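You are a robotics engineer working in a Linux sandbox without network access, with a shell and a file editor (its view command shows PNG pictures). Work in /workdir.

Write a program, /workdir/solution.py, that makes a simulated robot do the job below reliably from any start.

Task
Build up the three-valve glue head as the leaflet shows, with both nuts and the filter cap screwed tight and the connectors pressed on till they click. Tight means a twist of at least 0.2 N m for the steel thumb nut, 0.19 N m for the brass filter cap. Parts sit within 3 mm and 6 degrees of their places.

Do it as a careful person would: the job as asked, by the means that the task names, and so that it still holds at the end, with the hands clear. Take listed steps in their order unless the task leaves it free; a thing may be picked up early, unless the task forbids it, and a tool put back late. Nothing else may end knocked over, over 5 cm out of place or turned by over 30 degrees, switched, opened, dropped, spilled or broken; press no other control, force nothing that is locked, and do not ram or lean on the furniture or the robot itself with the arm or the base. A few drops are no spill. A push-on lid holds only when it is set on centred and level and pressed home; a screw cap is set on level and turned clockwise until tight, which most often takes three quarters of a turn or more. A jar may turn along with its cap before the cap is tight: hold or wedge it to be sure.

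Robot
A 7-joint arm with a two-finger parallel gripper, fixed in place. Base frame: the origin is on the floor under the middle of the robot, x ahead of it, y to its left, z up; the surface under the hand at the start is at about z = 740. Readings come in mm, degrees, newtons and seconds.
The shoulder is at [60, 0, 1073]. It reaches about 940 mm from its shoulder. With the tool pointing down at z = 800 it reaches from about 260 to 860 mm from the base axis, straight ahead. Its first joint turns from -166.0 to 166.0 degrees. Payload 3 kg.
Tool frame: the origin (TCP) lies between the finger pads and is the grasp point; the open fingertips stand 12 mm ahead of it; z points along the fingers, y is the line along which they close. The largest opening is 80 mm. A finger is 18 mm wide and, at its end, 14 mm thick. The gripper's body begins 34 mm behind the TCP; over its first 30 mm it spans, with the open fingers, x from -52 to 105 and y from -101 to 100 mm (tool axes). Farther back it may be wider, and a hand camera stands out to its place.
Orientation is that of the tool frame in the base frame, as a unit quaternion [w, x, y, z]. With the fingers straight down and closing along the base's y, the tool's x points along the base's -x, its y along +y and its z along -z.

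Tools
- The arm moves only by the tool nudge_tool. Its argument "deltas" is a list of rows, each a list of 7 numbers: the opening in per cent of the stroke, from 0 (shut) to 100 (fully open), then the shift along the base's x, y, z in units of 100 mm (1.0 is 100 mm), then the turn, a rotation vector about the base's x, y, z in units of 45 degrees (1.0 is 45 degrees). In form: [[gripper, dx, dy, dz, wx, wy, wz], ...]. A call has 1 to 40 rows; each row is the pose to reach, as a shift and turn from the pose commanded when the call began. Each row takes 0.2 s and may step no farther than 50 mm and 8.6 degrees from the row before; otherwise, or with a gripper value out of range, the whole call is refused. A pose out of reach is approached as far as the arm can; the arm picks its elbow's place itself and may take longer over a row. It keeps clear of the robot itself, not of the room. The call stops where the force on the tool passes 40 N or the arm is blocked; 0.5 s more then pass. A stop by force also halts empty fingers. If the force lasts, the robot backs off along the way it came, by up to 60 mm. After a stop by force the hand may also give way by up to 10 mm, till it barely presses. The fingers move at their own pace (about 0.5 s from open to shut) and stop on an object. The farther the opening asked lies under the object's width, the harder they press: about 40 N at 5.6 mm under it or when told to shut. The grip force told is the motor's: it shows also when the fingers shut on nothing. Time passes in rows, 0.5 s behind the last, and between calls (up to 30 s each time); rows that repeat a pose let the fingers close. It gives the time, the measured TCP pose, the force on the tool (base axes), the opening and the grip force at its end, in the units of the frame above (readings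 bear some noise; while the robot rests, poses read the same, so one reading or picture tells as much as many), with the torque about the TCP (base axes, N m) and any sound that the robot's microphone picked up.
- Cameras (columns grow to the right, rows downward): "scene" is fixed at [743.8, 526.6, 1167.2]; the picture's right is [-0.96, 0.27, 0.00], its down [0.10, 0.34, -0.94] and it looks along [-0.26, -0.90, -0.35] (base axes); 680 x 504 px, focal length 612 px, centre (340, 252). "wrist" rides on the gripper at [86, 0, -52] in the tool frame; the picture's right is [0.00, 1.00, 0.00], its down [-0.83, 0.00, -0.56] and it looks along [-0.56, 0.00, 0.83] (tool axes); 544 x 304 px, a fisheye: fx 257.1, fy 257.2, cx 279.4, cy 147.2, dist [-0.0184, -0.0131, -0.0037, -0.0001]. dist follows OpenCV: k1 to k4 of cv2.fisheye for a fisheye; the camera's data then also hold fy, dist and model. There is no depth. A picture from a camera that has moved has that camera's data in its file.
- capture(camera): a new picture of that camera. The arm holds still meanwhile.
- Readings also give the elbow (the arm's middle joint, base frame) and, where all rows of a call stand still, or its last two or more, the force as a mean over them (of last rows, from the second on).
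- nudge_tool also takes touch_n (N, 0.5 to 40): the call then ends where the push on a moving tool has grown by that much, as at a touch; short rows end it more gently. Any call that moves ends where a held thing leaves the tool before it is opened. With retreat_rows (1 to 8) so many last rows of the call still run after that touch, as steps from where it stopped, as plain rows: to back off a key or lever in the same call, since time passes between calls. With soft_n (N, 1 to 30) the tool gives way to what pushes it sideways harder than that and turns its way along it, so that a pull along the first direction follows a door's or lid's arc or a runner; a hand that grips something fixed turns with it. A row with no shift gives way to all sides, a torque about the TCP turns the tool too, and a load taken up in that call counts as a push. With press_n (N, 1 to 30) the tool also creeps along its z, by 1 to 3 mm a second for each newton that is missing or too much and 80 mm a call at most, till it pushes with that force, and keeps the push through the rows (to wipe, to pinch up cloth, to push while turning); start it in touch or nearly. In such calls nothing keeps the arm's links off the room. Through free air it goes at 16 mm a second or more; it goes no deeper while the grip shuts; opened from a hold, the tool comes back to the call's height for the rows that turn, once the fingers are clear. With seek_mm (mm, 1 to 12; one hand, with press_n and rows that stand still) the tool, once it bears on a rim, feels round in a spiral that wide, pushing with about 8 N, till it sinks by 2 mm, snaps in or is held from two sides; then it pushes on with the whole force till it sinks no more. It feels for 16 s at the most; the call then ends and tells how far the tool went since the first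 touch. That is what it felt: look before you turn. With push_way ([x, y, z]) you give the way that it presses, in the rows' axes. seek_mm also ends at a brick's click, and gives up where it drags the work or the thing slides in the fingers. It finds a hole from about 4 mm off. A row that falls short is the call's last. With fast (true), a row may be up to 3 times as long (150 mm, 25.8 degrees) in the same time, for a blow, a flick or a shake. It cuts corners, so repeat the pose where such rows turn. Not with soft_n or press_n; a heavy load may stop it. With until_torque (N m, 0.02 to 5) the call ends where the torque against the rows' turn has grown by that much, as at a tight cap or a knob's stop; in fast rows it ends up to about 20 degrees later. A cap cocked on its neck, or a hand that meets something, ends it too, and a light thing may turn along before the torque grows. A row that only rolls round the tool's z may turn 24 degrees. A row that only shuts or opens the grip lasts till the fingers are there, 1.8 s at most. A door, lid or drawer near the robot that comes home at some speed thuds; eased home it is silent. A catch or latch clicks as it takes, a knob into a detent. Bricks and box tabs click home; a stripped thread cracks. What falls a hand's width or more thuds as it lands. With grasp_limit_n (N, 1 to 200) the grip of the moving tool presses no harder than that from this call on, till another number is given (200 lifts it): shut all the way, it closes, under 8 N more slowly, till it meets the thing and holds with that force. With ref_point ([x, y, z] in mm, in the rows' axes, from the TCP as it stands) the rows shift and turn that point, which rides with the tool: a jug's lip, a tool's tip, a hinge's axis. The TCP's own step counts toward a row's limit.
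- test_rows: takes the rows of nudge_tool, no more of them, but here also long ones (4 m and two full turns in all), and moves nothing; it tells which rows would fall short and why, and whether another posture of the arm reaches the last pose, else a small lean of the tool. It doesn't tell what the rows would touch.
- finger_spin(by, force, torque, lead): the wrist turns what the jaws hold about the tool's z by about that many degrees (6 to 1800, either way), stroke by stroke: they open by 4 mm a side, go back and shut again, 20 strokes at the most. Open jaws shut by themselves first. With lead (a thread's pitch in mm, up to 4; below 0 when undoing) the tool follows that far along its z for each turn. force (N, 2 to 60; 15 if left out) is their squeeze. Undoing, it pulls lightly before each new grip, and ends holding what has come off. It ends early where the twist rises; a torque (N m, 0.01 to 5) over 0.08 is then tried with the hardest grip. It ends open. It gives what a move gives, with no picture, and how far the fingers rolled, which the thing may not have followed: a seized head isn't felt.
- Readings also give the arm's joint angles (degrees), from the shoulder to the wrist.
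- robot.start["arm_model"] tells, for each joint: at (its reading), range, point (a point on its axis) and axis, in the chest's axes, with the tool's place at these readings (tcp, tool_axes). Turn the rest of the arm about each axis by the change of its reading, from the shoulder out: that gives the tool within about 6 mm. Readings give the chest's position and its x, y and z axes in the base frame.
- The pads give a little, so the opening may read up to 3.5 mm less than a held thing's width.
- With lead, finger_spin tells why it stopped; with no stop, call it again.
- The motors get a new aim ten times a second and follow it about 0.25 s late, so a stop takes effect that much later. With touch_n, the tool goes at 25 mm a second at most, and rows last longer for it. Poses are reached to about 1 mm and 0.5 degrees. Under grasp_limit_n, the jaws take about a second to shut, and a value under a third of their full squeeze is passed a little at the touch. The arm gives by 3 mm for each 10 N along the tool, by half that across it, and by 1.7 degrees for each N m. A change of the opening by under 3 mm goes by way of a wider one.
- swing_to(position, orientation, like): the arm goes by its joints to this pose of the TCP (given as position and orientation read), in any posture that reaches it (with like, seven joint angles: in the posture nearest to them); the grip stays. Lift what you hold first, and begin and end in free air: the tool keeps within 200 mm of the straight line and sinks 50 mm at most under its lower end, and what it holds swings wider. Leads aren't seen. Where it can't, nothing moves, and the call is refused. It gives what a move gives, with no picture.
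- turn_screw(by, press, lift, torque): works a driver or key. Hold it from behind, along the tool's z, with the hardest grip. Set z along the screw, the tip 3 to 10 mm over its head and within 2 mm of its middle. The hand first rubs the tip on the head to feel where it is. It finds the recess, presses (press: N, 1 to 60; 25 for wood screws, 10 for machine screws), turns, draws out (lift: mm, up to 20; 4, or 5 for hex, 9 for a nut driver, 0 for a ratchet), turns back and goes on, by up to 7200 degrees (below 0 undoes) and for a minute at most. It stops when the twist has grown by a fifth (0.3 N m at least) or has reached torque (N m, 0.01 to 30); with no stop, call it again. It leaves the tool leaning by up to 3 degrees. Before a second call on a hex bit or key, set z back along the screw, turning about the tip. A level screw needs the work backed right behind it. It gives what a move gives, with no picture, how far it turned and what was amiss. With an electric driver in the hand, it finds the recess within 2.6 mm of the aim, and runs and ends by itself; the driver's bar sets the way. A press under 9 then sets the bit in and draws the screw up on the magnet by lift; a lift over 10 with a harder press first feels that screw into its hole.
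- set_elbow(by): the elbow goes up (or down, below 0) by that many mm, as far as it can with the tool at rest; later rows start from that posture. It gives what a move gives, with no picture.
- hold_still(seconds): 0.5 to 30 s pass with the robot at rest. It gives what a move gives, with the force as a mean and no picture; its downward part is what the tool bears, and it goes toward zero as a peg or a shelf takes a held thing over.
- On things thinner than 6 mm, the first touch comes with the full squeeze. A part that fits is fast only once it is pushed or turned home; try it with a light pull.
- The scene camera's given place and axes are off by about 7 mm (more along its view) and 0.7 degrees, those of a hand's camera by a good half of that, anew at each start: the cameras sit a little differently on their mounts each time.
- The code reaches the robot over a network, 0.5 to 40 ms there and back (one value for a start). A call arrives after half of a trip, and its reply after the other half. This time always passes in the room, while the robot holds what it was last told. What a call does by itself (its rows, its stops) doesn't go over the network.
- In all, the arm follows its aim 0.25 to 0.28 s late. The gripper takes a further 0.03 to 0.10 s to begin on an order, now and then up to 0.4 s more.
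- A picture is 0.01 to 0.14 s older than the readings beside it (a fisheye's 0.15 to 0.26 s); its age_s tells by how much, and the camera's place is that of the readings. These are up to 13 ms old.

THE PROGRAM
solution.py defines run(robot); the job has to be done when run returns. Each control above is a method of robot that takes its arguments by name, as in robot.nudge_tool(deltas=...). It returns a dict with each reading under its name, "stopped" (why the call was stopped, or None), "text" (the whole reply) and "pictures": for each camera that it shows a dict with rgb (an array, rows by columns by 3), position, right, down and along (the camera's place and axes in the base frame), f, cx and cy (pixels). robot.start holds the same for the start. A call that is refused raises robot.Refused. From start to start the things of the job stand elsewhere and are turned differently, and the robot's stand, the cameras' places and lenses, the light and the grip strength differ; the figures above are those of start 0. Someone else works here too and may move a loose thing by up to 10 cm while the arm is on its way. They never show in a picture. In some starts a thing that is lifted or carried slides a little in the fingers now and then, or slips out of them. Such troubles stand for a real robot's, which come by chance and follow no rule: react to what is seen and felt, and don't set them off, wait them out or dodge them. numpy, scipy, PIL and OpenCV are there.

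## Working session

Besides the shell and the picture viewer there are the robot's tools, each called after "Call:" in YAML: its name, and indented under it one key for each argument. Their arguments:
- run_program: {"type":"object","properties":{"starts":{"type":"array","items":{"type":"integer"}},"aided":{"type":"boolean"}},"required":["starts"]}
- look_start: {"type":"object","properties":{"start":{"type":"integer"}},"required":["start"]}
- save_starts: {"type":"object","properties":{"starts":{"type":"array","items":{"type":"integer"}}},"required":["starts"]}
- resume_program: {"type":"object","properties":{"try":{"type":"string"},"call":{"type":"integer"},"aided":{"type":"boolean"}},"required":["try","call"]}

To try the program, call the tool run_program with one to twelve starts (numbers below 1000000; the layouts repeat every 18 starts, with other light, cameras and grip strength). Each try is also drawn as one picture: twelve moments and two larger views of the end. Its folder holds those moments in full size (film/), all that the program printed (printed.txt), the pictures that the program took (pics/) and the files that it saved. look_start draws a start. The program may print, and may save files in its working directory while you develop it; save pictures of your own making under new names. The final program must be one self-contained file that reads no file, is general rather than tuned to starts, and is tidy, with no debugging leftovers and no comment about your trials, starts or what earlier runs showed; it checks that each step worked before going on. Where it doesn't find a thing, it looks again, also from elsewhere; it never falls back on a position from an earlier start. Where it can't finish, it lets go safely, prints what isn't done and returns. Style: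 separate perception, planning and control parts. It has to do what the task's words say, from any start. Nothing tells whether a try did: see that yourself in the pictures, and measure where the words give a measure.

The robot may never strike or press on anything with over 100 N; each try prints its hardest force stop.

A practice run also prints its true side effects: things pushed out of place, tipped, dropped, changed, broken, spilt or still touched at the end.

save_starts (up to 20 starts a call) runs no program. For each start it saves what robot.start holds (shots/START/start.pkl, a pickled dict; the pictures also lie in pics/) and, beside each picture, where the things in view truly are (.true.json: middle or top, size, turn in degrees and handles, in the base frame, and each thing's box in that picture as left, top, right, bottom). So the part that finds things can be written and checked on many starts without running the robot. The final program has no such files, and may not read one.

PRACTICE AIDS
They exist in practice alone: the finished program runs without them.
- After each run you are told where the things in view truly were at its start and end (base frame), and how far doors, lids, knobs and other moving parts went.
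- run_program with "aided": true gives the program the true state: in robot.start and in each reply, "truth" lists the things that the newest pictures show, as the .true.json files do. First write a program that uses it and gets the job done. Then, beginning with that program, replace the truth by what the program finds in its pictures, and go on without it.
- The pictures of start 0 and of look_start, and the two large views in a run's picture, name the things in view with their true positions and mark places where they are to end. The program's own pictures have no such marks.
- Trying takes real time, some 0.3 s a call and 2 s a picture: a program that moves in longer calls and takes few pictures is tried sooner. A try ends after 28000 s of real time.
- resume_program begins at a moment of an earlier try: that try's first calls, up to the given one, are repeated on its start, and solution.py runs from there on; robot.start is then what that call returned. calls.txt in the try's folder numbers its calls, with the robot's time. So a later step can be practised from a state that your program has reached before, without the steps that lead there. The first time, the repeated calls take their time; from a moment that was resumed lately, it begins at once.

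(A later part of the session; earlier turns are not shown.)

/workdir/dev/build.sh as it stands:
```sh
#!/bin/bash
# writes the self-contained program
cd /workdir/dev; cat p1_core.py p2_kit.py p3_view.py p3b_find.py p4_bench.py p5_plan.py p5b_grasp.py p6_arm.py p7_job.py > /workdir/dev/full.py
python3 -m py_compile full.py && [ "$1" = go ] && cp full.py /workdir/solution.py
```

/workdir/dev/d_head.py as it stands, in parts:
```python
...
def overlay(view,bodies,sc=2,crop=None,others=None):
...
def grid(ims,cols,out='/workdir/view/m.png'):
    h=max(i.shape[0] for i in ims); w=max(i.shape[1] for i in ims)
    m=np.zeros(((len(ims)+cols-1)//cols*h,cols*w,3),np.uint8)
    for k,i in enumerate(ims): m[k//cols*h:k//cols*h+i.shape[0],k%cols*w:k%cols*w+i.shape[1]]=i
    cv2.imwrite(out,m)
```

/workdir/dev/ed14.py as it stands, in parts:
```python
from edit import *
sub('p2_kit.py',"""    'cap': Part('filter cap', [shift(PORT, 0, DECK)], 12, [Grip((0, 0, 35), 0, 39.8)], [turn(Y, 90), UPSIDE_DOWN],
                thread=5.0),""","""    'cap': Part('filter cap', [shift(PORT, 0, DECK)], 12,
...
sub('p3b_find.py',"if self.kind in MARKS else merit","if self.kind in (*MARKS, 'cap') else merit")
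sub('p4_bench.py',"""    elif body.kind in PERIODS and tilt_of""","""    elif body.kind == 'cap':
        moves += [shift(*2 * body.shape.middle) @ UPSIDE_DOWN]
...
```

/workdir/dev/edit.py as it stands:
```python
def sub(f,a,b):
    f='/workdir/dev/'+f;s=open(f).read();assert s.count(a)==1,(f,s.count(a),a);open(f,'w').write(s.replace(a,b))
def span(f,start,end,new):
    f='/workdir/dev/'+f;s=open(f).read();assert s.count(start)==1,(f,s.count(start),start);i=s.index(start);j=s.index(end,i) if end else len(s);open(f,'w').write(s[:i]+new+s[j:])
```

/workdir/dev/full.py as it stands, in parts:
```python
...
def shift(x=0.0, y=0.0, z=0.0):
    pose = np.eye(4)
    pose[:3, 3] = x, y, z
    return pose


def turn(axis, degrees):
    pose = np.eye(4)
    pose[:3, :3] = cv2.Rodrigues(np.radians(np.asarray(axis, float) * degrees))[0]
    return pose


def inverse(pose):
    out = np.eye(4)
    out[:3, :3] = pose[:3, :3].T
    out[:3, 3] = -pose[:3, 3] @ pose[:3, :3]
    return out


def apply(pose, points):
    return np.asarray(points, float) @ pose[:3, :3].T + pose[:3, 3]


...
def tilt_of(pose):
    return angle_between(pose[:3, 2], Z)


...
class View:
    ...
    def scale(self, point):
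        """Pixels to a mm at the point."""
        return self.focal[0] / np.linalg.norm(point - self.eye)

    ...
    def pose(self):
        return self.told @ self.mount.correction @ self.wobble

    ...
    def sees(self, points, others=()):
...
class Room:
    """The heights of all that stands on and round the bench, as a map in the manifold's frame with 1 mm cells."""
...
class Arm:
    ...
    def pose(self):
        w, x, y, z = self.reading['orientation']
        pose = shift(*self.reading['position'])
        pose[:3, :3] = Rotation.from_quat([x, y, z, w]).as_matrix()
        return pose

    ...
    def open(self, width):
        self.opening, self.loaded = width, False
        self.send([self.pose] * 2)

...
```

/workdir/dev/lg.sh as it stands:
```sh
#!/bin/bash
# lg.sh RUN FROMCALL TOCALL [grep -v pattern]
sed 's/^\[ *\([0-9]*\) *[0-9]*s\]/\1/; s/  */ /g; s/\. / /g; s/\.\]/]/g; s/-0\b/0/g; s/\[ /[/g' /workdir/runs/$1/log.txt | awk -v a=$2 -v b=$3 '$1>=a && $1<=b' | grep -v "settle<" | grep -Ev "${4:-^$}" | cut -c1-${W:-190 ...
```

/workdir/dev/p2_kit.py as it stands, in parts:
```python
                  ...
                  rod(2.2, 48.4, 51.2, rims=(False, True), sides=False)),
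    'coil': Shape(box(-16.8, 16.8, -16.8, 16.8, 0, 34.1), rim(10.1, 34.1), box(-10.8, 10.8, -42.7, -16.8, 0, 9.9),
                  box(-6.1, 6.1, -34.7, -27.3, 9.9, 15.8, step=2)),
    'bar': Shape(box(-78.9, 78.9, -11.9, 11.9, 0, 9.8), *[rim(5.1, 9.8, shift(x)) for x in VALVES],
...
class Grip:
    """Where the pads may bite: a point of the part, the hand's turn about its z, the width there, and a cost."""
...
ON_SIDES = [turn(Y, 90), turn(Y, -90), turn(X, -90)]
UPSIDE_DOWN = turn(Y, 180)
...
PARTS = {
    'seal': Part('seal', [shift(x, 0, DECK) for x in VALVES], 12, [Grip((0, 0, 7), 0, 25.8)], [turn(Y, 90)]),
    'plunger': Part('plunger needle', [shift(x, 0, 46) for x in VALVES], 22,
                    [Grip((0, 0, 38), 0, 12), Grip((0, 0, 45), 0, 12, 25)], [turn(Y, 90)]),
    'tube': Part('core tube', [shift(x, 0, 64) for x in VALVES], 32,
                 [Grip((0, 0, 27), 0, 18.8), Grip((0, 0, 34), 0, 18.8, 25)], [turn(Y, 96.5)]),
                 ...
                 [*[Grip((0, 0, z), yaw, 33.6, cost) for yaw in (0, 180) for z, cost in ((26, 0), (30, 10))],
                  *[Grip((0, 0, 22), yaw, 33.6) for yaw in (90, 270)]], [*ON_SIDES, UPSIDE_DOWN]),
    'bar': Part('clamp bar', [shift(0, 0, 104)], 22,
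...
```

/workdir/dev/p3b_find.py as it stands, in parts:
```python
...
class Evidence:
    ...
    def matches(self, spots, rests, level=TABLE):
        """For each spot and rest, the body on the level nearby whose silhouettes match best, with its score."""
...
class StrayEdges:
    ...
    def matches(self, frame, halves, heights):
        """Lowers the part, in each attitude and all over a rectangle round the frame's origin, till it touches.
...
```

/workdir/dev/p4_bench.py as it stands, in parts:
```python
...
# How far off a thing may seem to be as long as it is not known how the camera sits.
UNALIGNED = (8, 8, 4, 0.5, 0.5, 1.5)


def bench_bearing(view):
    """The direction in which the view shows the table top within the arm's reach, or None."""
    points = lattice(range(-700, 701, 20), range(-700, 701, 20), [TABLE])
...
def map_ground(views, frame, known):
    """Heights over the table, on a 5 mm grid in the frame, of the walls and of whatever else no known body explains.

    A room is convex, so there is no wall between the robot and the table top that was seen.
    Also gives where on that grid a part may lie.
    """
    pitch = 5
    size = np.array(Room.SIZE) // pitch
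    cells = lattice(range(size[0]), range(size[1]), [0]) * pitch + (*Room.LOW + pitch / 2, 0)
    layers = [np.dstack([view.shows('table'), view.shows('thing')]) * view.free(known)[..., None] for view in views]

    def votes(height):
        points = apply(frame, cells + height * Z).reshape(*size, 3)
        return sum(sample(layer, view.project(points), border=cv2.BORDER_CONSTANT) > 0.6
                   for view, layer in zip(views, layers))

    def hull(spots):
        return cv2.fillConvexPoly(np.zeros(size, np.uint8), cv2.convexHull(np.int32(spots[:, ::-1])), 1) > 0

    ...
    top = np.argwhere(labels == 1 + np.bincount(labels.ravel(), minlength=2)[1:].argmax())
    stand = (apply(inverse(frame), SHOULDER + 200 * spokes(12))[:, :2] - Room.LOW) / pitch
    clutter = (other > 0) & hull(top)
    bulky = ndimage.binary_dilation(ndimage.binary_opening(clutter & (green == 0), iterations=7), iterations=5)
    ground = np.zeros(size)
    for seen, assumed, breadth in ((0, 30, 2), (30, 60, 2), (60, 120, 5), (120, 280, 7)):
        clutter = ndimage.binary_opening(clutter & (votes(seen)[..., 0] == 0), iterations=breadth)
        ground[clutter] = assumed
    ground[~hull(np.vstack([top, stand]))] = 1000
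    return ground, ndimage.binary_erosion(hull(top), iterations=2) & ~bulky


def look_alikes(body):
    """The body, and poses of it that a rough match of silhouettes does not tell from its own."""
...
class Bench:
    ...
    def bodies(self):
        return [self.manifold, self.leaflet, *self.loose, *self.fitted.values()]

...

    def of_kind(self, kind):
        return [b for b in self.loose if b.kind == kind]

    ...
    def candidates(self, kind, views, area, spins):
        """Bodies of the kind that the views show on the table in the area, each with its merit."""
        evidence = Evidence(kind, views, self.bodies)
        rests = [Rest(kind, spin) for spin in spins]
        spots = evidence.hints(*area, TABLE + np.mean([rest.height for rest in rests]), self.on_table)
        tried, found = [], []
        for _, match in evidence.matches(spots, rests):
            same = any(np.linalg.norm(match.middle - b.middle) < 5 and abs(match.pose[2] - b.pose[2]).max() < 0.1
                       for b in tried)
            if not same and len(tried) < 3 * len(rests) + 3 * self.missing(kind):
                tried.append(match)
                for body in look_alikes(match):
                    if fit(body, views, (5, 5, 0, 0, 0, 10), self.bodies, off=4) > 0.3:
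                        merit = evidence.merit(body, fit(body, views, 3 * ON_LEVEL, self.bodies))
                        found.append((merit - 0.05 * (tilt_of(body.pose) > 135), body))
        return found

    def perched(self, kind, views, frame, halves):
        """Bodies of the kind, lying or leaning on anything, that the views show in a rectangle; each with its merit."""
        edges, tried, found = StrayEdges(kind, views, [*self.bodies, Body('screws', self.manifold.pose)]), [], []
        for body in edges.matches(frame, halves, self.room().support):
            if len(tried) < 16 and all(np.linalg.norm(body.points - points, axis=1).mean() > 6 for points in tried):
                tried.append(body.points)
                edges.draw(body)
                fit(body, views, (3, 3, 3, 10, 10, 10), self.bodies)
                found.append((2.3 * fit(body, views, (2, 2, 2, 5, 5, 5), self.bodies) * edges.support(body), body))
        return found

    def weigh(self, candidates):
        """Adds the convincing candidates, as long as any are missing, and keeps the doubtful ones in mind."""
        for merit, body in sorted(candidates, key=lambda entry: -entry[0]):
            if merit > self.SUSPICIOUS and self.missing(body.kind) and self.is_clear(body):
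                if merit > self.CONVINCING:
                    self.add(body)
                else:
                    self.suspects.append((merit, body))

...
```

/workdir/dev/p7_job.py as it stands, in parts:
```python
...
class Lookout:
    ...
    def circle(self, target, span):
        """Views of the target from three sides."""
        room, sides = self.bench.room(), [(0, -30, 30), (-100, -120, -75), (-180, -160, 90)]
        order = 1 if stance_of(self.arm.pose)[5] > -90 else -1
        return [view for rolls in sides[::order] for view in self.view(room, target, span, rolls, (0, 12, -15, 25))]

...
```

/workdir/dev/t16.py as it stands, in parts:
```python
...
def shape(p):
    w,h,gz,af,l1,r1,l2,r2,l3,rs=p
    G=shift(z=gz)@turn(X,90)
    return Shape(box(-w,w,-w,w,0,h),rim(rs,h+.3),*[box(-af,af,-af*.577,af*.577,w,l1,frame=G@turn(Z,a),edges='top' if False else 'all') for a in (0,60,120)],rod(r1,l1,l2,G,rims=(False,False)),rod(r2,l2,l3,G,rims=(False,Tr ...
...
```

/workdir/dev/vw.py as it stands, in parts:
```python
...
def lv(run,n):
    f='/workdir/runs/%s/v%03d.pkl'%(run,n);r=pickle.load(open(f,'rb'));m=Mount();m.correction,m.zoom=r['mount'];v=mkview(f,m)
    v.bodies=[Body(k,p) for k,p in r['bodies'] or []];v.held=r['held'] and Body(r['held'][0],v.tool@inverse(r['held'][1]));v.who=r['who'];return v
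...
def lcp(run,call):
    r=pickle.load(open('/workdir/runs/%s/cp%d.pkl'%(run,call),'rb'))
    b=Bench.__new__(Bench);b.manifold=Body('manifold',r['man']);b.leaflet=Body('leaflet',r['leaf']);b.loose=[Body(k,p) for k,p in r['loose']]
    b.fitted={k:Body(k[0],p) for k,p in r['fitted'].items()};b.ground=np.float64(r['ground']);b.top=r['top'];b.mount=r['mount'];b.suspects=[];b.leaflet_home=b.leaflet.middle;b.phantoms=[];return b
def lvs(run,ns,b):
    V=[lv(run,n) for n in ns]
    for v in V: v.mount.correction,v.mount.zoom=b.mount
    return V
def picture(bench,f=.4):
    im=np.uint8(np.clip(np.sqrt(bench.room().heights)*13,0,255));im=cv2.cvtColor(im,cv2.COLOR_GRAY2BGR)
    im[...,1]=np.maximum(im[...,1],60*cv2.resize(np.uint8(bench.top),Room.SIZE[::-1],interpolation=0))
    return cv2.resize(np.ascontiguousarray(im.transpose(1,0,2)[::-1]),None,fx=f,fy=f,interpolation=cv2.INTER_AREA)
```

View /workdir/view/m.png

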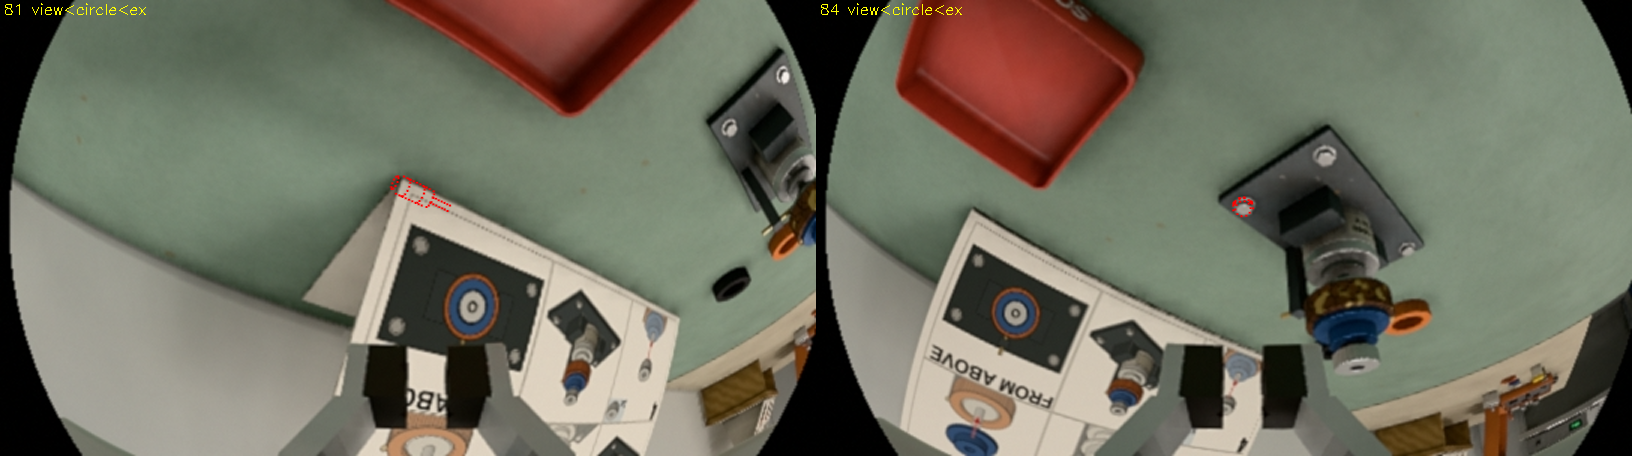

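```bash
cd /workdir/dev; W=220 ./lg.sh 038_start86 303 475 "follow<|move<|open<|confirm review|approach|squeeze|unload|insert|view<sweep" | head -50; cat > t85.py <<'EOF'
__name__='x';exec(open('vw.py').read())
b=lcp('038_start83',354);im=picture(b,.6)
for p in ((-600,239),(-723,61),(-623,229),(-717,74),(-713,-6)):
    cv2.circle(im,(int((p[0]+800)*.6),int((600-p[1])*.6)),4,(0,0,255),-1)
cv2.imwrite('/workdir/view/m.png',im)
EOF
python3 t85.py
```

```text
304 DROP coil [1 1 169]
304 TROUBLE coil 1 let go on purpose
306 CHECKPOINT coil 1
309 view v051 view<circle<seek
312 view v052 view<circle<seek
315 view v053 view<circle<seek
315 refit on_seat<seek coil share 0.14 [0 0 0.4 0.8 0.3 -2.3] (no truth near)
318 view v054 view<circle<examine<look_for<seek
321 view v055 view<circle<examine<look_for<seek
324 view v056 view<circle<examine<look_for<seek
324 candidates coil []
348 candidates coil [('0.18', array([4., -115., 17]), 90), ('0.15', array([13., -104., 17]), 0)]
351 view v065 view<circle<look_for<seek
354 view v066 view<circle<look_for<seek
357 view v067 view<circle<look_for<seek
357 PERCHED coil [('0.06', array([-6., 32., 85]), 106), ('0.05', array([-11., -31., 80]), 161)]
360 view v068 view<circle<look_for<seek
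363 view v069 view<circle<look_for<seek
366 view v070 view<circle<look_for<seek
366 PERCHED coil [('0.08', array([108., 27., 79]), 105), ('0.07', array([89., 31., 96]), 105)]
366 PLAN coil at [153 -193 17] tilt 0: roll -165 lean 0 cant 0 op 50 c 10 -> roll -89 lean 0 cant 0 op 42 c 2 seat
370 view v071 take
370 confirm take coil [153 -193 17] True 0.71(0.69) 0.21(0.46) 0.21(0.45) 0.49(0.70) truth-seen [0.1 0.4 0 ] tilt 0 dyaw 1
379 view v072 seat
379 slide coil None truth-seen [0 0.2 0.1] tilt 0 dyaw 0
389 view v073 inspect<seat
389 refit on_seat<inspect<seat coil share 0.68 [-1.2 0.7 0.1 0.1 0.7 0 ] truth-seen [0.1 0.1 0.1] tilt 0 dyaw 0
389 CHECKPOINT coil 2
413 candidates coil []
416 view v082 view<circle<look_for<seek
419 view v083 view<circle<look_for<seek
422 view v084 view<circle<look_for<seek
422 PERCHED coil [('0.07', array([-30., 41., 116]), 107), ('0.06', array([-24., 40., 108]), 107)]
425 view v085 view<circle<look_for<seek
428 view v086 view<circle<look_for<seek
431 view v087 view<circle<look_for<seek
431 PERCHED coil [('0.08', array([90., -25., 68]), 74), ('0.06', array([77., -28., 72]), 74)]
431 TROUBLE coil 2 none is in sight
431 CHECKPOINT coil 2
456 candidates coil []
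459 view v096 view<circle<look_for<seek
462 view v097 view<circle<look_for<seek
465 view v098 view<circle<look_for<seek
465 PERCHED coil [('0.08', array([45., 31., 86]), 111), ('0.06', array([-25., 39., 110]), 74)]
468 view v099 view<circle<look_for<seek
471 view v100 view<circle<look_for<seek
474 view v101 view<circle<look_for<seek
474 PERCHED coil [('0.07', array([91., -33., 89]), 106), ('0.07', array([90., -24., 69]), 73)]
474 TROUBLE coil 2 none is in sight
475 END rss 392
```

View /workdir/view/m.png

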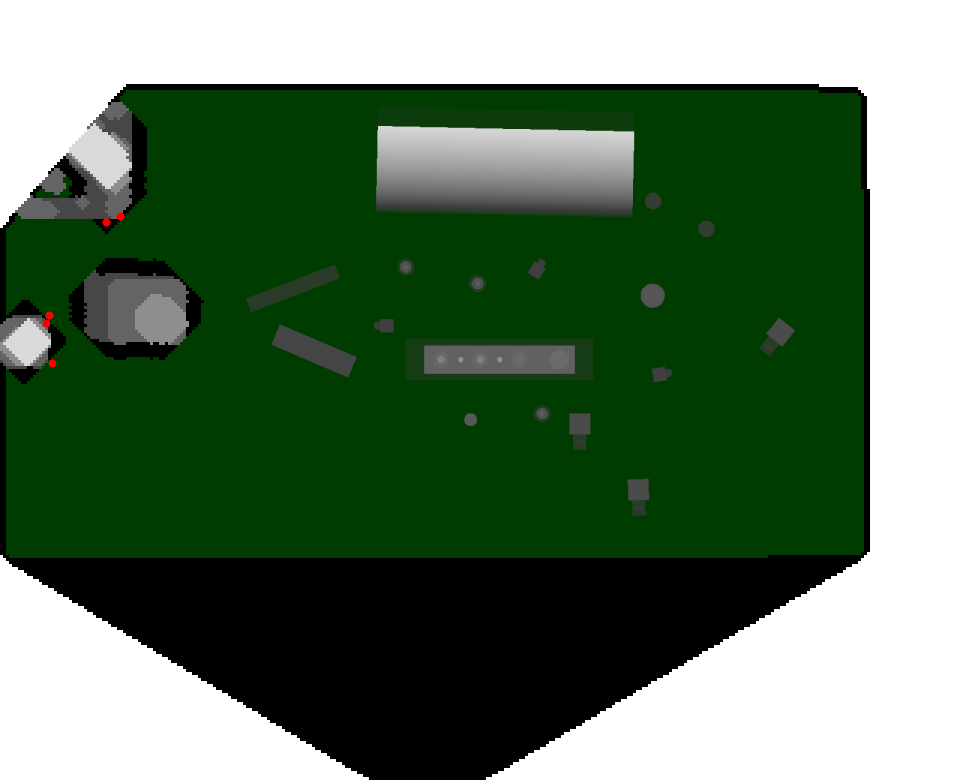

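```bash
cd /workdir/dev; cat > t86.py <<'EOF'
__name__='x';exec(open('vw.py').read())
run='038_start86';ims=[]
for n in list(range(54,71)):
    v=lv(run,n);c=apply(v.bodies[0].pose,(4,-114,17))
    if not v.sees(c[None]).all(): continue
    im=cv2.resize(overlay(v,v.bodies,3,(c,int(70*v.scale(c)))),(260,260));cv2.putText(im,'%d'%n,(3,14),0,.5,(0,255,255),1);ims.append(im)
grid(ims[:12],4)
print([(b.kind,np.round(apply(inverse(v.bodies[0].pose),b.middle))) for b in v.bodies if np.linalg.norm(b.middle-c)<120])
EOF
python3 t86.py
```

```text
[('connector', array([103., -77.,  12.]))]
```

View /workdir/view/m.png

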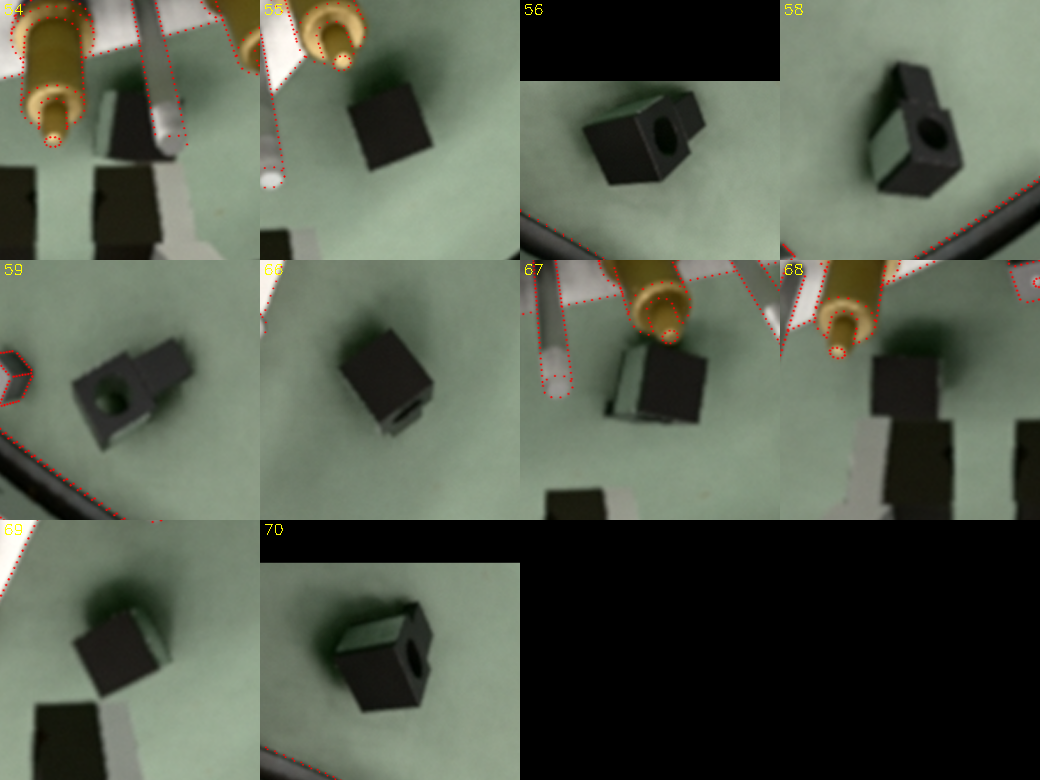

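```bash
cd /workdir/dev; cat > ed15.py <<'EOF'
from edit import *
sub('p2_kit.py',"""                  *[Grip((0, 0, 22), yaw, 33.6) for yaw in (90, 270)]], [*ON_SIDES, UPSIDE_DOWN]),""","""                  *[Grip((0, 0, 22), yaw, 33.6) for yaw in (90, 270)]], [*ON_SIDES, UPSIDE_DOWN, turn(X, 137)]),""")
sub('p2_kit.py',"rim(10.1, 34.1), box(-10.8, 10.8, -42.7, -16.8, 0, 9.9),\n                  box(","rim(10.1, 34.1), rim(10.1, 0, face=-1),\n                  box(-10.8, 10.8, -42.7, -16.8, 0, 9.9), box(")
sub('p4_bench.py',"""        for _, match in evidence.matches(spots, rests):
""","""        for score, match in evidence.matches(spots, rests):
""")
sub('p4_bench.py',"""                tried.append(match)
                for body in look_alikes(match):""","""                tried.append(match)
                found.append((min(0.4 * score, self.CONFIRMING), match))
                for body in look_alikes(match):""")
sub('p4_bench.py',"""    def of_kind(self, kind):""",'''    def beside_strangers(self, body):
        """Whether the body is close to something bulky that is no part of the job."""
        cells = np.argwhere(~self.top & (self.ground > 0) & (self.ground < WALL)) * 5 + self.ORIGIN
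        middle = apply(inverse(self.manifold.pose), body.middle)[:2]
        return bool((np.linalg.norm(cells - middle, axis=1) < body.shape.sizes[1] / 2 + 40).any())

    def of_kind(self, kind):'''.replace('self.ORIGIN','Room.LOW'))
sub('p4_bench.py',"""        for merit, body in sorted(candidates, key=lambda entry: -entry[0]):
""","""        candidates = [(merit * (0.55 if self.beside_strangers(body) else 1), body) for merit, body in candidates]
        for merit, body in sorted(candidates, key=lambda entry: -entry[0]):
""")
sub('p4_bench.py',"ground[~hull(np.vstack([top, stand]))] = 1000","ground[~hull(np.vstack([top, stand]))] = WALL")
sub('p4_bench.py',"UNALIGNED = (8, 8, 4, 0.5, 0.5, 1.5)\n","UNALIGNED = (8, 8, 4, 0.5, 0.5, 1.5)\n\n# The height on the map of all that may be a wall.\nWALL = 1000.0\n")
sub('p4_bench.py',"""            if len(tried) < 16 and all(np.linalg.norm(body.points - points, axis=1).mean() > 6 for points in tried):
""","""            new = len(tried) < 16 and all(np.linalg.norm(body.points - points, axis=1).mean() > 6 for points in tried)
            if new and not self.beside_strangers(body):
""")
EOF
python3 ed15.py; cat > t87.py <<'EOF'
__name__='x';exec(open('vw.py').read())
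def show(C,b): print([(round(float(m),2),np.round(apply(inverse(b.manifold.pose),x.middle)),round(tilt_of(x.pose)),b.beside_strangers(x)) for m,x in sorted(C,key=lambda e:-e[0])[:5]])
run='038_start86';b=lcp(run,306)
for N in (range(54,57),range(57,65)):
    V=lvs(run,N,b);t=time.time();show(b.candidates('coil',V,(b.manifold.pose,640,440) if len(N)>3 else (b.manifold.pose,170,170),[np.eye(4)]+PARTS['coil'].lies),b);print(time.time()-t)
PARTS['coil'].lies=PARTS['coil'].lies[:-1]
show(b.candidates('coil',V,(b.manifold.pose,640,440),[np.eye(4)]+PARTS['coil'].lies),b)
show(b.perched('coil',lvs(run,(56,58,59,70),b),b.manifold.pose@shift(4,-114),(30,30)),b)
run='038_start83';b=lcp(run,354)
V=lvs(run,range(73,81),b);show(b.candidates('plunger',V,(b.manifold.pose,640,440),PARTS['plunger'].lies),b)
V=lvs(run,range(70,73),b);show(b.candidates('plunger',V,(b.manifold.pose@shift(-58,79),170,170),PARTS['plunger'].lies),b)
V=lvs(run,[83],b);show(b.candidates('plunger',V,(b.manifold.pose@shift(-717,74),170,170),PARTS['plunger'].lies),b)
show(b.perched('plunger',V,b.manifold.pose@shift(-717,74),(30,30)),b)
# how near do real parts come to strangers?
D=[]
for run in sorted(os.listdir('/workdir/runs')):
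    cps=sorted(int(re.findall(r'cp(\d+)',f)[0]) for f in glob.glob('/workdir/runs/%s/cp*.pkl'%run))
    if cps and run>'033':
        b=lcp(run,cps[0]);cells=np.argwhere(~b.top&(b.ground>0)&(b.ground<WALL))*5+Room.LOW
        if len(cells): D+=[(round(np.linalg.norm(cells-apply(inverse(b.manifold.pose),x.middle)[:2],axis=1).min()-x.shape.sizes[1]/2),run,x.kind) for x in b.loose]
print(sorted(D)[:12])
EOF
python3 t87.py
```

```text
[(0.43, array([   4., -114.,   15.]), 137, False), (0.26, array([   3., -112.,   17.]), 0, False), (0.26, array([   5., -112.,   15.]), 137, False), (0.25, array([   9., -104.,   30.]), 90, False), (0.24, array([   5., -114.,   17.]), 90, False)]
4.093010187149048
[(0.4, array([   4., -114.,   15.]), 137, False), (0.25, array([   4., -116.,   15.]), 137, False), (0.24, array([   2., -118.,   17.]), 0, False), (0.23, array([   4., -113.,   17.]), 90, False), (0.23, array([   5., -112.,   17.]), 180, False)]
18.292654037475586
[(0.24, array([   2., -118.,   17.]), 0, False), (0.23, array([   4., -113.,   17.]), 90, False), (0.23, array([   5., -112.,   17.]), 180, False), (0.22, array([  -2., -120.,   30.]), 90, False), (0.22, array([  -3., -119.,   17.]), 90, False)]
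[(0.65, array([   4., -114.,   15.]), 138, False), (0.52, array([   3., -114.,   15.]), 42, False), (0.43, array([  20., -113.,   24.]), 139, False), (0.43, array([ -2., -99.,  24.]), 139, False), (0.43, array([ -2., -99.,  24.]), 139, False)]
[(0.58, array([-600.,  239.,    6.]), 90, True), (0.51, array([-58.,  79.,   6.]), 90, False), (0.27, array([-59.,  80.,   6.]), 90, False), (0.26, array([-599.,  237.,    6.]), 90, True), (0.24, array([ 185., -123.,    6.]), 90, False)]
[(0.37, array([-57.,  79.,   6.]), 90, False), (0.27, array([-58.,  80.,   6.]), 90, False), (0.18, array([-207.,   -1.,    6.]), 90, False), (0.16, array([-205.,  -12.,    6.]), 90, False), (0.15, array([-136.,   59.,    6.]), 90, False)]
[]
[]
[(99, '033_start43', 'tube'), (100, '037_start79', 'tube'), (108, '033_start37', 'seal'), (110, '036_start73', 'seal'), (111, '034_start55', 'seal'), (113, '036_start74', 'tube'), (114, '033_start50', 'tube'), (114, '034_start56', 'tube'), (114, '037_start77', 'tube'), (115, '033_start41', 'tube'), (115, '036_start68', 'tube'), (116, '038_start86', 'tube')]
```

```bash
cd /workdir/dev; ./build.sh; python3 lint.py; echo '{"seed":2,"first":[9,15,17,18,19],"p":0.8,"fails":3}' > nat.json; cat /workdir/solution.py
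```

```text
unused run
exec(open('/workdir/dev/d_nat.py').read())
```

Call:
run_program:
  starts: [91,92,93,94,95,96]
  aided: true

```text
start 91: the program ran to its end; ended at 1496 s after 1042 calls; force stops 0; side effects: none; picture: runs/039_start91/film.png
truly, at the start (base frame, mm): small blue seal middle [437.0, 780.0, 744.0], turned -89.0 degrees; plunger needle middle [234.0, 684.0, 769.0], turned -58.0 degrees; core tube middle [131.0, 685.0, 766.0], turned 10.0 degrees; black valve coil middle [632.0, 245.0, 757.0], turned 62.0 degrees; small blue seal middle [290.0, 842.0, 744.0], turned -139.0 degrees; plunger needle middle [258.0, 646.0, 769.0], turned -58.0 degrees; core tube middle [545.0, 598.0, 766.0], turned -58.0 degrees; black valve coil middle [615.0, 483.0, 757.0], turned 1.0 degrees; small blue seal middle [360.0, 362.0, 744.0], turned 174.0 degrees; plunger needle middle [282.0, 608.0, 769.0], turned -58.0 degrees; core tube middle [406.0, 697.0, 766.0], turned 86.0 degrees; black valve coil middle [545.0, 122.0, 757.0], turned -103.0 degrees; red clamp bar middle [453.0, 357.0, 745.0], turned 135.0 degrees; short filter screen middle [711.0, 384.0, 763.0], turned 9.0 degrees; grey connector middle [407.0, 272.0, 752.0], turned 72.0 degrees; grey connector middle [552.0, 446.0, 752.0], turned -178.0 degrees
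truly, at the end (base frame, mm): core tube middle [398.0, 507.0, 829.0], turned -15.0 degrees; black valve coil middle [480.0, 405.0, 827.0], turned -45.0 degrees; black valve coil middle [435.0, 453.0, 827.0], turned -45.0 degrees; small blue seal middle [398.0, 507.0, 800.0], turned -178.0 degrees; black valve coil middle [389.0, 498.0, 827.0], turned -45.0 degrees; red clamp bar middle [445.0, 461.0, 849.0], turned -45.0 degrees; grey connector middle [373.0, 482.0, 832.0], turned -45.0 degrees; grey connector middle [464.0, 389.0, 832.0], turned -45.0 degrees; grey connector middle [418.0, 436.0, 832.0], turned -45.0 degrees; steel thumb nut middle [467.0, 438.0, 861.0], turned 170.0 degrees; steel thumb nut middle [421.0, 484.0, 861.0], turned 6.0 degrees; brass filter cap middle [537.0, 368.0, 817.0], turned -79.0 degrees; leaflet middle [699.0, 636.0, 873.0], turned -45.0 degrees
seal 1: it has slid in the fingers
connector 3: let go on purpose
filter screen: let go on purpose
filter cap: let go on purpose
The glue head is built up.

start 92: the program ran to its end; ended at 1490 s after 1034 calls; force stops 0; side effects: none; picture: runs/039_start92/film.png
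truly, at the start (base frame, mm): small blue seal middle [729.0, 417.0, 744.0], turned -8.0 degrees; plunger needle middle [637.0, 403.0, 769.0], turned -121.0 degrees; core tube middle [458.0, 211.0, 766.0], turned -20.0 degrees; black valve coil middle [412.0, -106.0, 757.0], turned 156.0 degrees; small blue seal middle [478.0, 441.0, 744.0], turned -133.0 degrees; plunger needle middle [614.0, 364.0, 769.0], turned -121.0 degrees; core tube middle [661.0, 480.0, 766.0], turned 26.0 degrees; black valve coil middle [511.0, -22.0, 757.0], turned -40.0 degrees; small blue seal middle [738.0, 285.0, 744.0], turned 162.0 degrees; plunger needle middle [591.0, 325.0, 769.0], turned -121.0 degrees; core tube middle [733.0, 359.0, 766.0], turned 43.0 degrees; black valve coil middle [734.0, -277.0, 757.0], turned 43.0 degrees; red clamp bar middle [724.0, 156.0, 745.0], turned -33.0 degrees; short filter screen middle [742.0, -117.0, 763.0], turned -98.0 degrees; grey connector middle [468.0, 111.0, 752.0], turned -164.0 degrees; grey connector middle [795.0, -185.0, 752.0], turned 7.0 degrees
truly, at the end (base frame, mm): core tube middle [590.0, 47.0, 829.0], turned -46.0 degrees; black valve coil middle [577.0, 177.0, 827.0], turned -88.0 degrees; core tube middle [590.0, 177.0, 829.0], turned 6.0 degrees; black valve coil middle [577.0, 47.0, 827.0], turned -91.0 degrees; small blue seal middle [590.0, 177.0, 800.0], turned 152.0 degrees; black valve coil middle [578.0, 113.0, 827.0], turned -90.0 degrees; red clamp bar middle [590.0, 112.0, 849.0], turned -90.0 degrees; grey connector middle [554.0, 47.0, 832.0], turned -91.0 degrees; grey connector middle [555.0, 113.0, 832.0], turned -91.0 degrees; grey connector middle [554.0, 176.0, 832.0], turned -88.0 degrees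; steel thumb nut middle [590.0, 79.0, 861.0], turned -176.0 degrees; steel thumb nut middle [590.0, 144.0, 861.0], turned 138.0 degrees; brass filter cap middle [590.0, -20.0, 817.0], turned -159.0 degrees; leaflet middle [926.0, 72.0, 873.0], turned -92.0 degrees
connector 3: let go on purpose
filter screen: let go on purpose
filter screen: it is not to be seen where it was
filter screen: the hand cannot get there
filter screen: the hand cannot get there
The glue head is built up.

start 93: the program ran to its end; ended at 1400 s after 954 calls; force stops 0; side effects: none; picture: runs/039_start93/film.png
truly, at the start (base frame, mm): small blue seal middle [236.0, 649.0, 744.0], turned 38.0 degrees; plunger needle middle [306.0, 813.0, 769.0], turned -62.0 degrees; core tube middle [408.0, 812.0, 766.0], turned -66.0 degrees; black valve coil middle [591.0, 173.0, 757.0], turned -130.0 degrees; small blue seal middle [180.0, 762.0, 744.0], turned -70.0 degrees; plunger needle middle [327.0, 773.0, 769.0], turned -62.0 degrees; core tube middle [508.0, 748.0, 766.0], turned -157.0 degrees; black valve coil middle [843.0, 404.0, 757.0], turned -110.0 degrees; small blue seal middle [41.0, 706.0, 744.0], turned 78.0 degrees; plunger needle middle [348.0, 733.0, 769.0], turned -62.0 degrees; core tube middle [520.0, 572.0, 766.0], turned 172.0 degrees; black valve coil middle [768.0, 275.0, 757.0], turned 141.0 degrees; red clamp bar middle [545.0, 622.0, 745.0], turned -44.0 degrees; short filter screen middle [267.0, 685.0, 763.0], turned 150.0 degrees; grey connector middle [289.0, 517.0, 752.0], turned -108.0 degrees; grey connector middle [457.0, 410.0, 752.0], turned -9.0 degrees
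truly, at the end (base frame, mm): black valve coil middle [355.0, 604.0, 827.0], turned -46.0 degrees; black valve coil middle [447.0, 511.0, 827.0], turned -45.0 degrees; small blue seal middle [363.0, 613.0, 800.0], turned 58.0 degrees; core tube middle [363.0, 613.0, 829.0], turned -167.0 degrees; black valve coil middle [400.0, 557.0, 827.0], turned -44.0 degrees; red clamp bar middle [409.0, 568.0, 849.0], turned -45.0 degrees; grey connector middle [431.0, 495.0, 832.0], turned -44.0 degrees; grey connector middle [338.0, 587.0, 832.0], turned -45.0 degrees; grey connector middle [384.0, 540.0, 832.0], turned -44.0 degrees; steel thumb nut middle [386.0, 590.0, 861.0], turned -121.0 degrees; steel thumb nut middle [432.0, 544.0, 861.0], turned 76.0 degrees; brass filter cap middle [502.0, 474.0, 817.0], turned 102.0 degrees; leaflet middle [677.0, 780.0, 873.0], turned -43.0 degrees; needle holder middle [327.0, 773.0, 754.0], turned -62.0 degrees
plunger needle 3: it has slid in the fingers
filter cap: let go on purpose
The glue head is built up.

start 94: the program ran to its end; ended at 1508 s after 1075 calls; force stops 0; side effects: none; picture: runs/039_start94/film.png
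truly, at the start (base frame, mm): plunger needle middle [706.0, 356.0, 769.0], turned -91.0 degrees; core tube middle [588.0, 464.0, 766.0], turned 175.0 degrees; black valve coil middle [557.0, -370.0, 757.0], turned -42.0 degrees; small blue seal middle [400.0, 224.0, 744.0], turned 98.0 degrees; plunger needle middle [706.0, 311.0, 769.0], turned -91.0 degrees; core tube middle [510.0, 173.0, 766.0], turned -68.0 degrees; black valve coil middle [573.0, -202.0, 757.0], turned 91.0 degrees; small blue seal middle [633.0, 275.0, 744.0], turned 116.0 degrees; plunger needle middle [705.0, 266.0, 769.0], turned -91.0 degrees; core tube middle [449.0, 412.0, 766.0], turned -62.0 degrees; black valve coil middle [419.0, 0.0, 757.0], turned -81.0 degrees; red clamp bar middle [721.0, 93.0, 745.0], turned -119.0 degrees; short filter screen middle [618.0, -110.0, 763.0], turned -167.0 degrees; grey connector middle [751.0, -161.0, 752.0], turned -145.0 degrees; grey connector middle [788.0, -319.0, 752.0], turned 89.0 degrees; grey connector middle [642.0, 47.0, 752.0], turned -166.0 degrees
truly, at the end (base frame, mm): black valve coil middle [577.0, 47.0, 827.0], turned -90.0 degrees; small blue seal middle [590.0, 177.0, 800.0], turned 119.0 degrees; core tube middle [591.0, 47.0, 829.0], turned -49.0 degrees; black valve coil middle [578.0, 112.0, 827.0], turned -90.0 degrees; black valve coil middle [578.0, 176.0, 827.0], turned -89.0 degrees; red clamp bar middle [590.0, 111.0, 849.0], turned -90.0 degrees; grey connector middle [555.0, 112.0, 832.0], turned -90.0 degrees; grey connector middle [555.0, 176.0, 832.0], turned -89.0 degrees; grey connector middle [554.0, 47.0, 832.0], turned -90.0 degrees; steel thumb nut middle [590.0, 79.0, 861.0], turned -30.0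 degrees; steel thumb nut middle [590.0, 144.0, 861.0], turned -115.0 degrees; brass filter cap middle [590.0, -20.0, 817.0], turned 118.0 degrees; leaflet middle [918.0, 95.0, 873.0], turned -93.0 degrees; needle holder middle [706.0, 312.0, 754.0], turned -91.0 degrees
seal 3: it does not go onto its seat
seal 3: it has slid in the fingers
core tube 2: it is not to be seen where it was
filter screen: let go on purpose
filter cap: let go on purpose
filter cap: the part slipped out of the fingers
The glue head is built up.

start 95: the program ran to its end; ended at 1662 s after 858 calls; force stops 0; side effects: gh coil2 on the floor; picture: runs/039_start95/film.png
truly, at the start (base frame, mm): small blue seal middle [716.0, 348.0, 744.0], turned -144.0 degrees; plunger needle middle [551.0, 320.0, 769.0], turned -127.0 degrees; core tube middle [490.0, 155.0, 766.0], turned -81.0 degrees; black valve coil middle [674.0, -131.0, 757.0], turned -28.0 degrees; small blue seal middle [491.0, -12.0, 744.0], turned 91.0 degrees; plunger needle middle [523.0, 285.0, 769.0], turned -127.0 degrees; core tube middle [723.0, 476.0, 766.0], turned -41.0 degrees; black valve coil middle [547.0, -196.0, 757.0], turned -31.0 degrees; small blue seal middle [727.0, -31.0, 744.0], turned 149.0 degrees; plunger needle middle [496.0, 249.0, 769.0], turned -127.0 degrees; core tube middle [512.0, 455.0, 766.0], turned -160.0 degrees; black valve coil middle [462.0, -101.0, 757.0], turned -85.0 degrees; red clamp bar middle [704.0, 208.0, 745.0], turned -34.0 degrees; short filter screen middle [758.0, -227.0, 763.0], turned 179.0 degrees; grey connector middle [676.0, -48.0, 752.0], turned -166.0 degrees; grey connector middle [429.0, 56.0, 752.0], turned 85.0 degrees
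truly, at the end (base frame, mm): small blue seal middle [590.0, 178.0, 800.0], turned -139.0 degrees; core tube middle [590.0, 112.0, 829.0], turned -81.0 degrees; black valve coil middle [577.0, 177.0, 827.0], turned -90.0 degrees; small blue seal middle [590.0, 47.0, 800.0], turned -29.0 degrees; core tube middle [590.0, 47.0, 829.0], turned -45.0 degrees; black valve coil middle [577.0, 112.0, 827.0], turned -90.0 degrees; small blue seal middle [590.0, 112.0, 800.0], turned 160.0 degrees; core tube middle [590.0, 177.0, 829.0], turned 175.0 degrees; black valve coil middle [-259.0, 901.0, 17.0], turned -78.0 degrees; red clamp bar middle [704.0, 208.0, 745.0], turned -34.0 degrees; short filter screen middle [758.0, -227.0, 763.0], turned 179.0 degrees; grey connector middle [676.0, -48.0, 752.0], turned -166.0 degrees; grey connector middle [429.0, 56.0, 752.0], turned 85.0 degrees; grey connector middle [824.0, -224.0, 752.0], turned 131.0 degrees; steel thumb nut middle [908.0, -60.0, 747.0], turned -146.0 degrees; steel thumb nut middle [737.0, -118.0, 747.0], turned -85.0 degrees
valve coil 1: let go on purpose
valve coil 2: let go on purpose
valve coil 3: none is in sight
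valve coil 3: none is in sight
Giving up: rehearsal ended.
Not fitted: valve coil 3, clamp bar, thumb nut 1, thumb nut 2, connector 1, connector 2, connector 3, filter screen, filter cap.

start 96: the program ran to its end; ended at 1390 s after 1025 calls; force stops 0; side effects: none; picture: runs/039_start96/film.png
truly, at the start (base frame, mm): small blue seal middle [477.0, 323.0, 744.0], turned -19.0 degrees; plunger needle middle [737.0, 390.0, 769.0], turned -99.0 degrees; core tube middle [424.0, 55.0, 766.0], turned 25.0 degrees; black valve coil middle [467.0, -380.0, 757.0], turned 128.0 degrees; small blue seal middle [439.0, 135.0, 744.0], turned -52.0 degrees; plunger needle middle [729.0, 345.0, 769.0], turned -99.0 degrees; core tube middle [642.0, 250.0, 766.0], turned 162.0 degrees; black valve coil middle [693.0, -237.0, 757.0], turned 0.0 degrees; small blue seal middle [595.0, 357.0, 744.0], turned -38.0 degrees; plunger needle middle [722.0, 301.0, 769.0], turned -99.0 degrees; core tube middle [792.0, 299.0, 766.0], turned -110.0 degrees; black valve coil middle [553.0, -124.0, 757.0], turned -85.0 degrees; red clamp bar middle [742.0, 135.0, 745.0], turned -86.0 degrees; short filter screen middle [490.0, 97.0, 763.0], turned -155.0 degrees; grey connector middle [708.0, -39.0, 752.0], turned 104.0 degrees; grey connector middle [464.0, -150.0, 752.0], turned -51.0 degrees
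truly, at the end (base frame, mm): black valve coil middle [578.0, 112.0, 827.0], turned -91.0 degrees; core tube middle [590.0, 177.0, 829.0], turned 154.0 degrees; black valve coil middle [578.0, 48.0, 827.0], turned -91.0 degrees; small blue seal middle [591.0, 177.0, 800.0], turned -33.0 degrees; black valve coil middle [578.0, 176.0, 827.0], turned -88.0 degrees; red clamp bar middle [591.0, 112.0, 849.0], turned -90.0 degrees; grey connector middle [555.0, 49.0, 832.0], turned -91.0 degrees; grey connector middle [555.0, 175.0, 832.0], turned -88.0 degrees; grey connector middle [555.0, 112.0, 832.0], turned -91.0 degrees; steel thumb nut middle [590.0, 80.0, 861.0], turned 3.0 degrees; steel thumb nut middle [590.0, 145.0, 861.0], turned -35.0 degrees; brass filter cap middle [590.0, -20.0, 817.0], turned -71.0 degrees; leaflet middle [917.0, -13.0, 873.0], turned -86.0 degrees
seal 1: it does not go onto its seat
plunger needle 1: the part slipped out of the fingers
plunger needle 2: it has slid in the fingers
core tube 2: the part slipped out of the fingers
The glue head is built up.
```

```bash
cd /workdir/dev; grep -n "DROP" /workdir/runs/039_start95/log.txt; W=230 ./lg.sh 039_start95 300 420 "confirm review|view<sweep|follow<view|PERCHED" | head -70
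```

```text
68:[  68  247s] DROPS from 9
306:[ 278  432s] DROP coil [-66.  -0. 166.]
450:[ 422  739s] DROP coil [ 84. -12. 159.]
302 view v053 view<circle<examine<look_for<seek
302 candidates coil []
326 candidates coil [('0.19', array([664., -85., 17]), 90), ('0.19', array([664., -101., 30]), 90), ('0.18', array([655., -102., 15]), 137), ('0.18', array([664., -85., 30]), 90)]
329 view v062 view<circle<look_for<seek
332 view v063 view<circle<look_for<seek
335 view v064 view<circle<look_for<seek
336 raise_elbow<view<circle<look n0 p[-43.8 20.6 190.7] q3 28 q7 -153 F[0 0 1] Tz 0.04 w 10.2 g 0 t 502 {'by': 200} out of reach, approached as far as the arm can: row 1
339 view v065 view<circle<look_for<seek
342 view v066 view<circle<look_for<seek
345 view v067 view<circle<look_for<seek
345 PLAN coil at [243 83 17] tilt 0: roll -164 lean 0 cant 0 op 50 c 5 -> roll -72 lean 0 cant 0 op 42 c 3 seat
347 follow<follow<travel<take n18 p[231.4 88.6 82.5] q3 23 q7 -150 F[1 0 0] Tz 0.02 w 10.2 g 0 t 535 
348 open<take n2 p[231.4 88.7 82.5] q3 23 q7 -150 F[0 0 0] Tz 0.01 w 50.0 g 0 t 536 
349 view v068 take
349 confirm take coil [244 83 17] True 0.63(0.63) 0.19(0.37) 0.17(0.38) 0.39(0.58) truth-seen [0.4 0.8 0 ] tilt 0 dyaw 0
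350 approach<take n6 p[232.1 88.7 37 ] q3 21 q7 -148 F[0 0 0] Tz 0.02 w 50.0 g 0 t 539 {'touch_n': 8} 
351 move<approach<take n3 p[232 88.9 31.9] q3 20 q7 -148 F[0 0 0] Tz 0.01 w 50.0 g 0 t 540 {'touch_n': 8} 
352 squeeze<take n2 p[232 88.8 31.8] q3 20 q7 -148 F[0 0 0] Tz 0.01 w 33.5 g 29 t 541 {'grasp_limit_n': 35.0} 
353 move<rise<lift n3 p[231.7 89.3 41.3] q3 21 q7 -148 F[0 0 -1] Tz 0.03 w 33.5 g 30 t 542 {'touch_n': 15} 
355 follow<follow<travel<seat n21 p[-64.7 0.5 167.7] q3 25 q7 -64 F[0 0 -1] Tz 0.03 w 33.5 g 30 t 548 
356 follow<follow<travel<seat n4 p[-65.8 0.1 151.2] q3 24 q7 -63 F[0 0 -2] Tz 0.04 w 33.5 g 30 t 549 
357 view v069 seat
357 slide coil None truth-seen [0.2 0.8 0.4] tilt 0 dyaw 0
358 move<insert<seat n5 p[-65.1 0.2 139.1] q3 24 q7 -62 F[1 0 -1] Tz 0.01 w 33.5 g 30 t 552 {'touch_n': 8} 
359 insert<seat n14 p[-65.9 0.2 101.9] q3 22 q7 -61 F[0 -1 0] Tz 0.02 w 33.5 g 30 t 555 {'touch_n': 8} stopped in row 14: force changed by as much as was asked
360 unload<let_go<seat n3 p[-65.9 0.2 101.9] q3 22 q7 -61 F[0 0 0] Tz 0.00 w 33.5 g 30 t 556 
361 open<let_go<seat n2 p[-65.9 0.2 101.9] q3 22 q7 -61 F[0 0 0] Tz 0.00 w 41.6 g 0 t 558 
362 move<rise<let_go<seat n5 p[-66.6 -1.1 151.2] q3 24 q7 -63 F[0 0 0] Tz 0.00 w 41.6 g 0 t 559 
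363 view v070 inspect<seat
363 refit on_seat<inspect<seat coil share 0.67 [0.7 0.1 0.5 0.2 0.9 0.4] truth-seen [0.1 0.7 0.4] tilt 0 dyaw 0
363 CHECKPOINT coil 1
389 candidates coil [('0.27', array([-511., 68., 17]), 180), ('0.27', array([-511., 68., 17]), 90), ('0.27', array([-511., 68., 17]), 90), ('0.27', array([-511., 68., 15]), 137)]
392 view v079 view<circle<examine<follow_up<look_for<seek
392 candidates coil []
395 view v080 view<circle<look_for<seek
398 view v081 view<circle<look_for<seek
401 view v082 view<circle<look_for<seek
404 view v083 view<circle<look_for<seek
407 view v084 view<circle<look_for<seek
410 view v085 view<circle<look_for<seek
410 PLAN coil at [308 -44 17] tilt 0: roll -170 lean 0 cant 0 op 50 c 6 -> roll -78 lean 0 cant 0 op 42 c 3 seat
412 follow<follow<travel<take n17 p[295.8 -36.1 81.6] q3 16 q7 -161 F[0 0 0] Tz 0.02 w 9.2 g 0 t 684 
413 open<take n2 p[295.8 -36.1 81.5] q3 16 q7 -161 F[0 0 0] Tz 0.01 w 49.7 g 0 t 685 
414 view v086 take
414 confirm take coil [308 -44 17] True 0.67(0.66) 0.22(0.44) 0.20(0.43) 0.44(0.66) truth-seen [0.5 0.4 0 ] tilt 0 dyaw 1
415 approach<take n6 p[297.4 -37.8 36.4] q3 12 q7 -158 F[0 0 -1] Tz 0.00 w 49.7 g 0 t 688 {'touch_n': 8} 
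416 move<approach<take n3 p[296.8 -37.1 32.7] q3 12 q7 -157 F[0 0 0] Tz 0.02 w 49.7 g 0 t 689 {'touch_n': 8} 
417 squeeze<take n2 p[296.8 -37.1 32.6] q3 12 q7 -157 F[0 0 0] Tz 0.01 w 33.4 g 30 t 690 {'grasp_limit_n': 35.0} 
418 move<rise<lift n3 p[297.8 -36.1 42.9] q3 12 q7 -157 F[0 0 -2] Tz 0.01 w 33.4 g 30 t 691 {'touch_n': 15} 
420 follow<travel<seat n15 p[84 -11.3 159 ] q3 18 q7 -100 F[1 -1 0] Tz 0.04 w 41.6 g 0 t 695 
```

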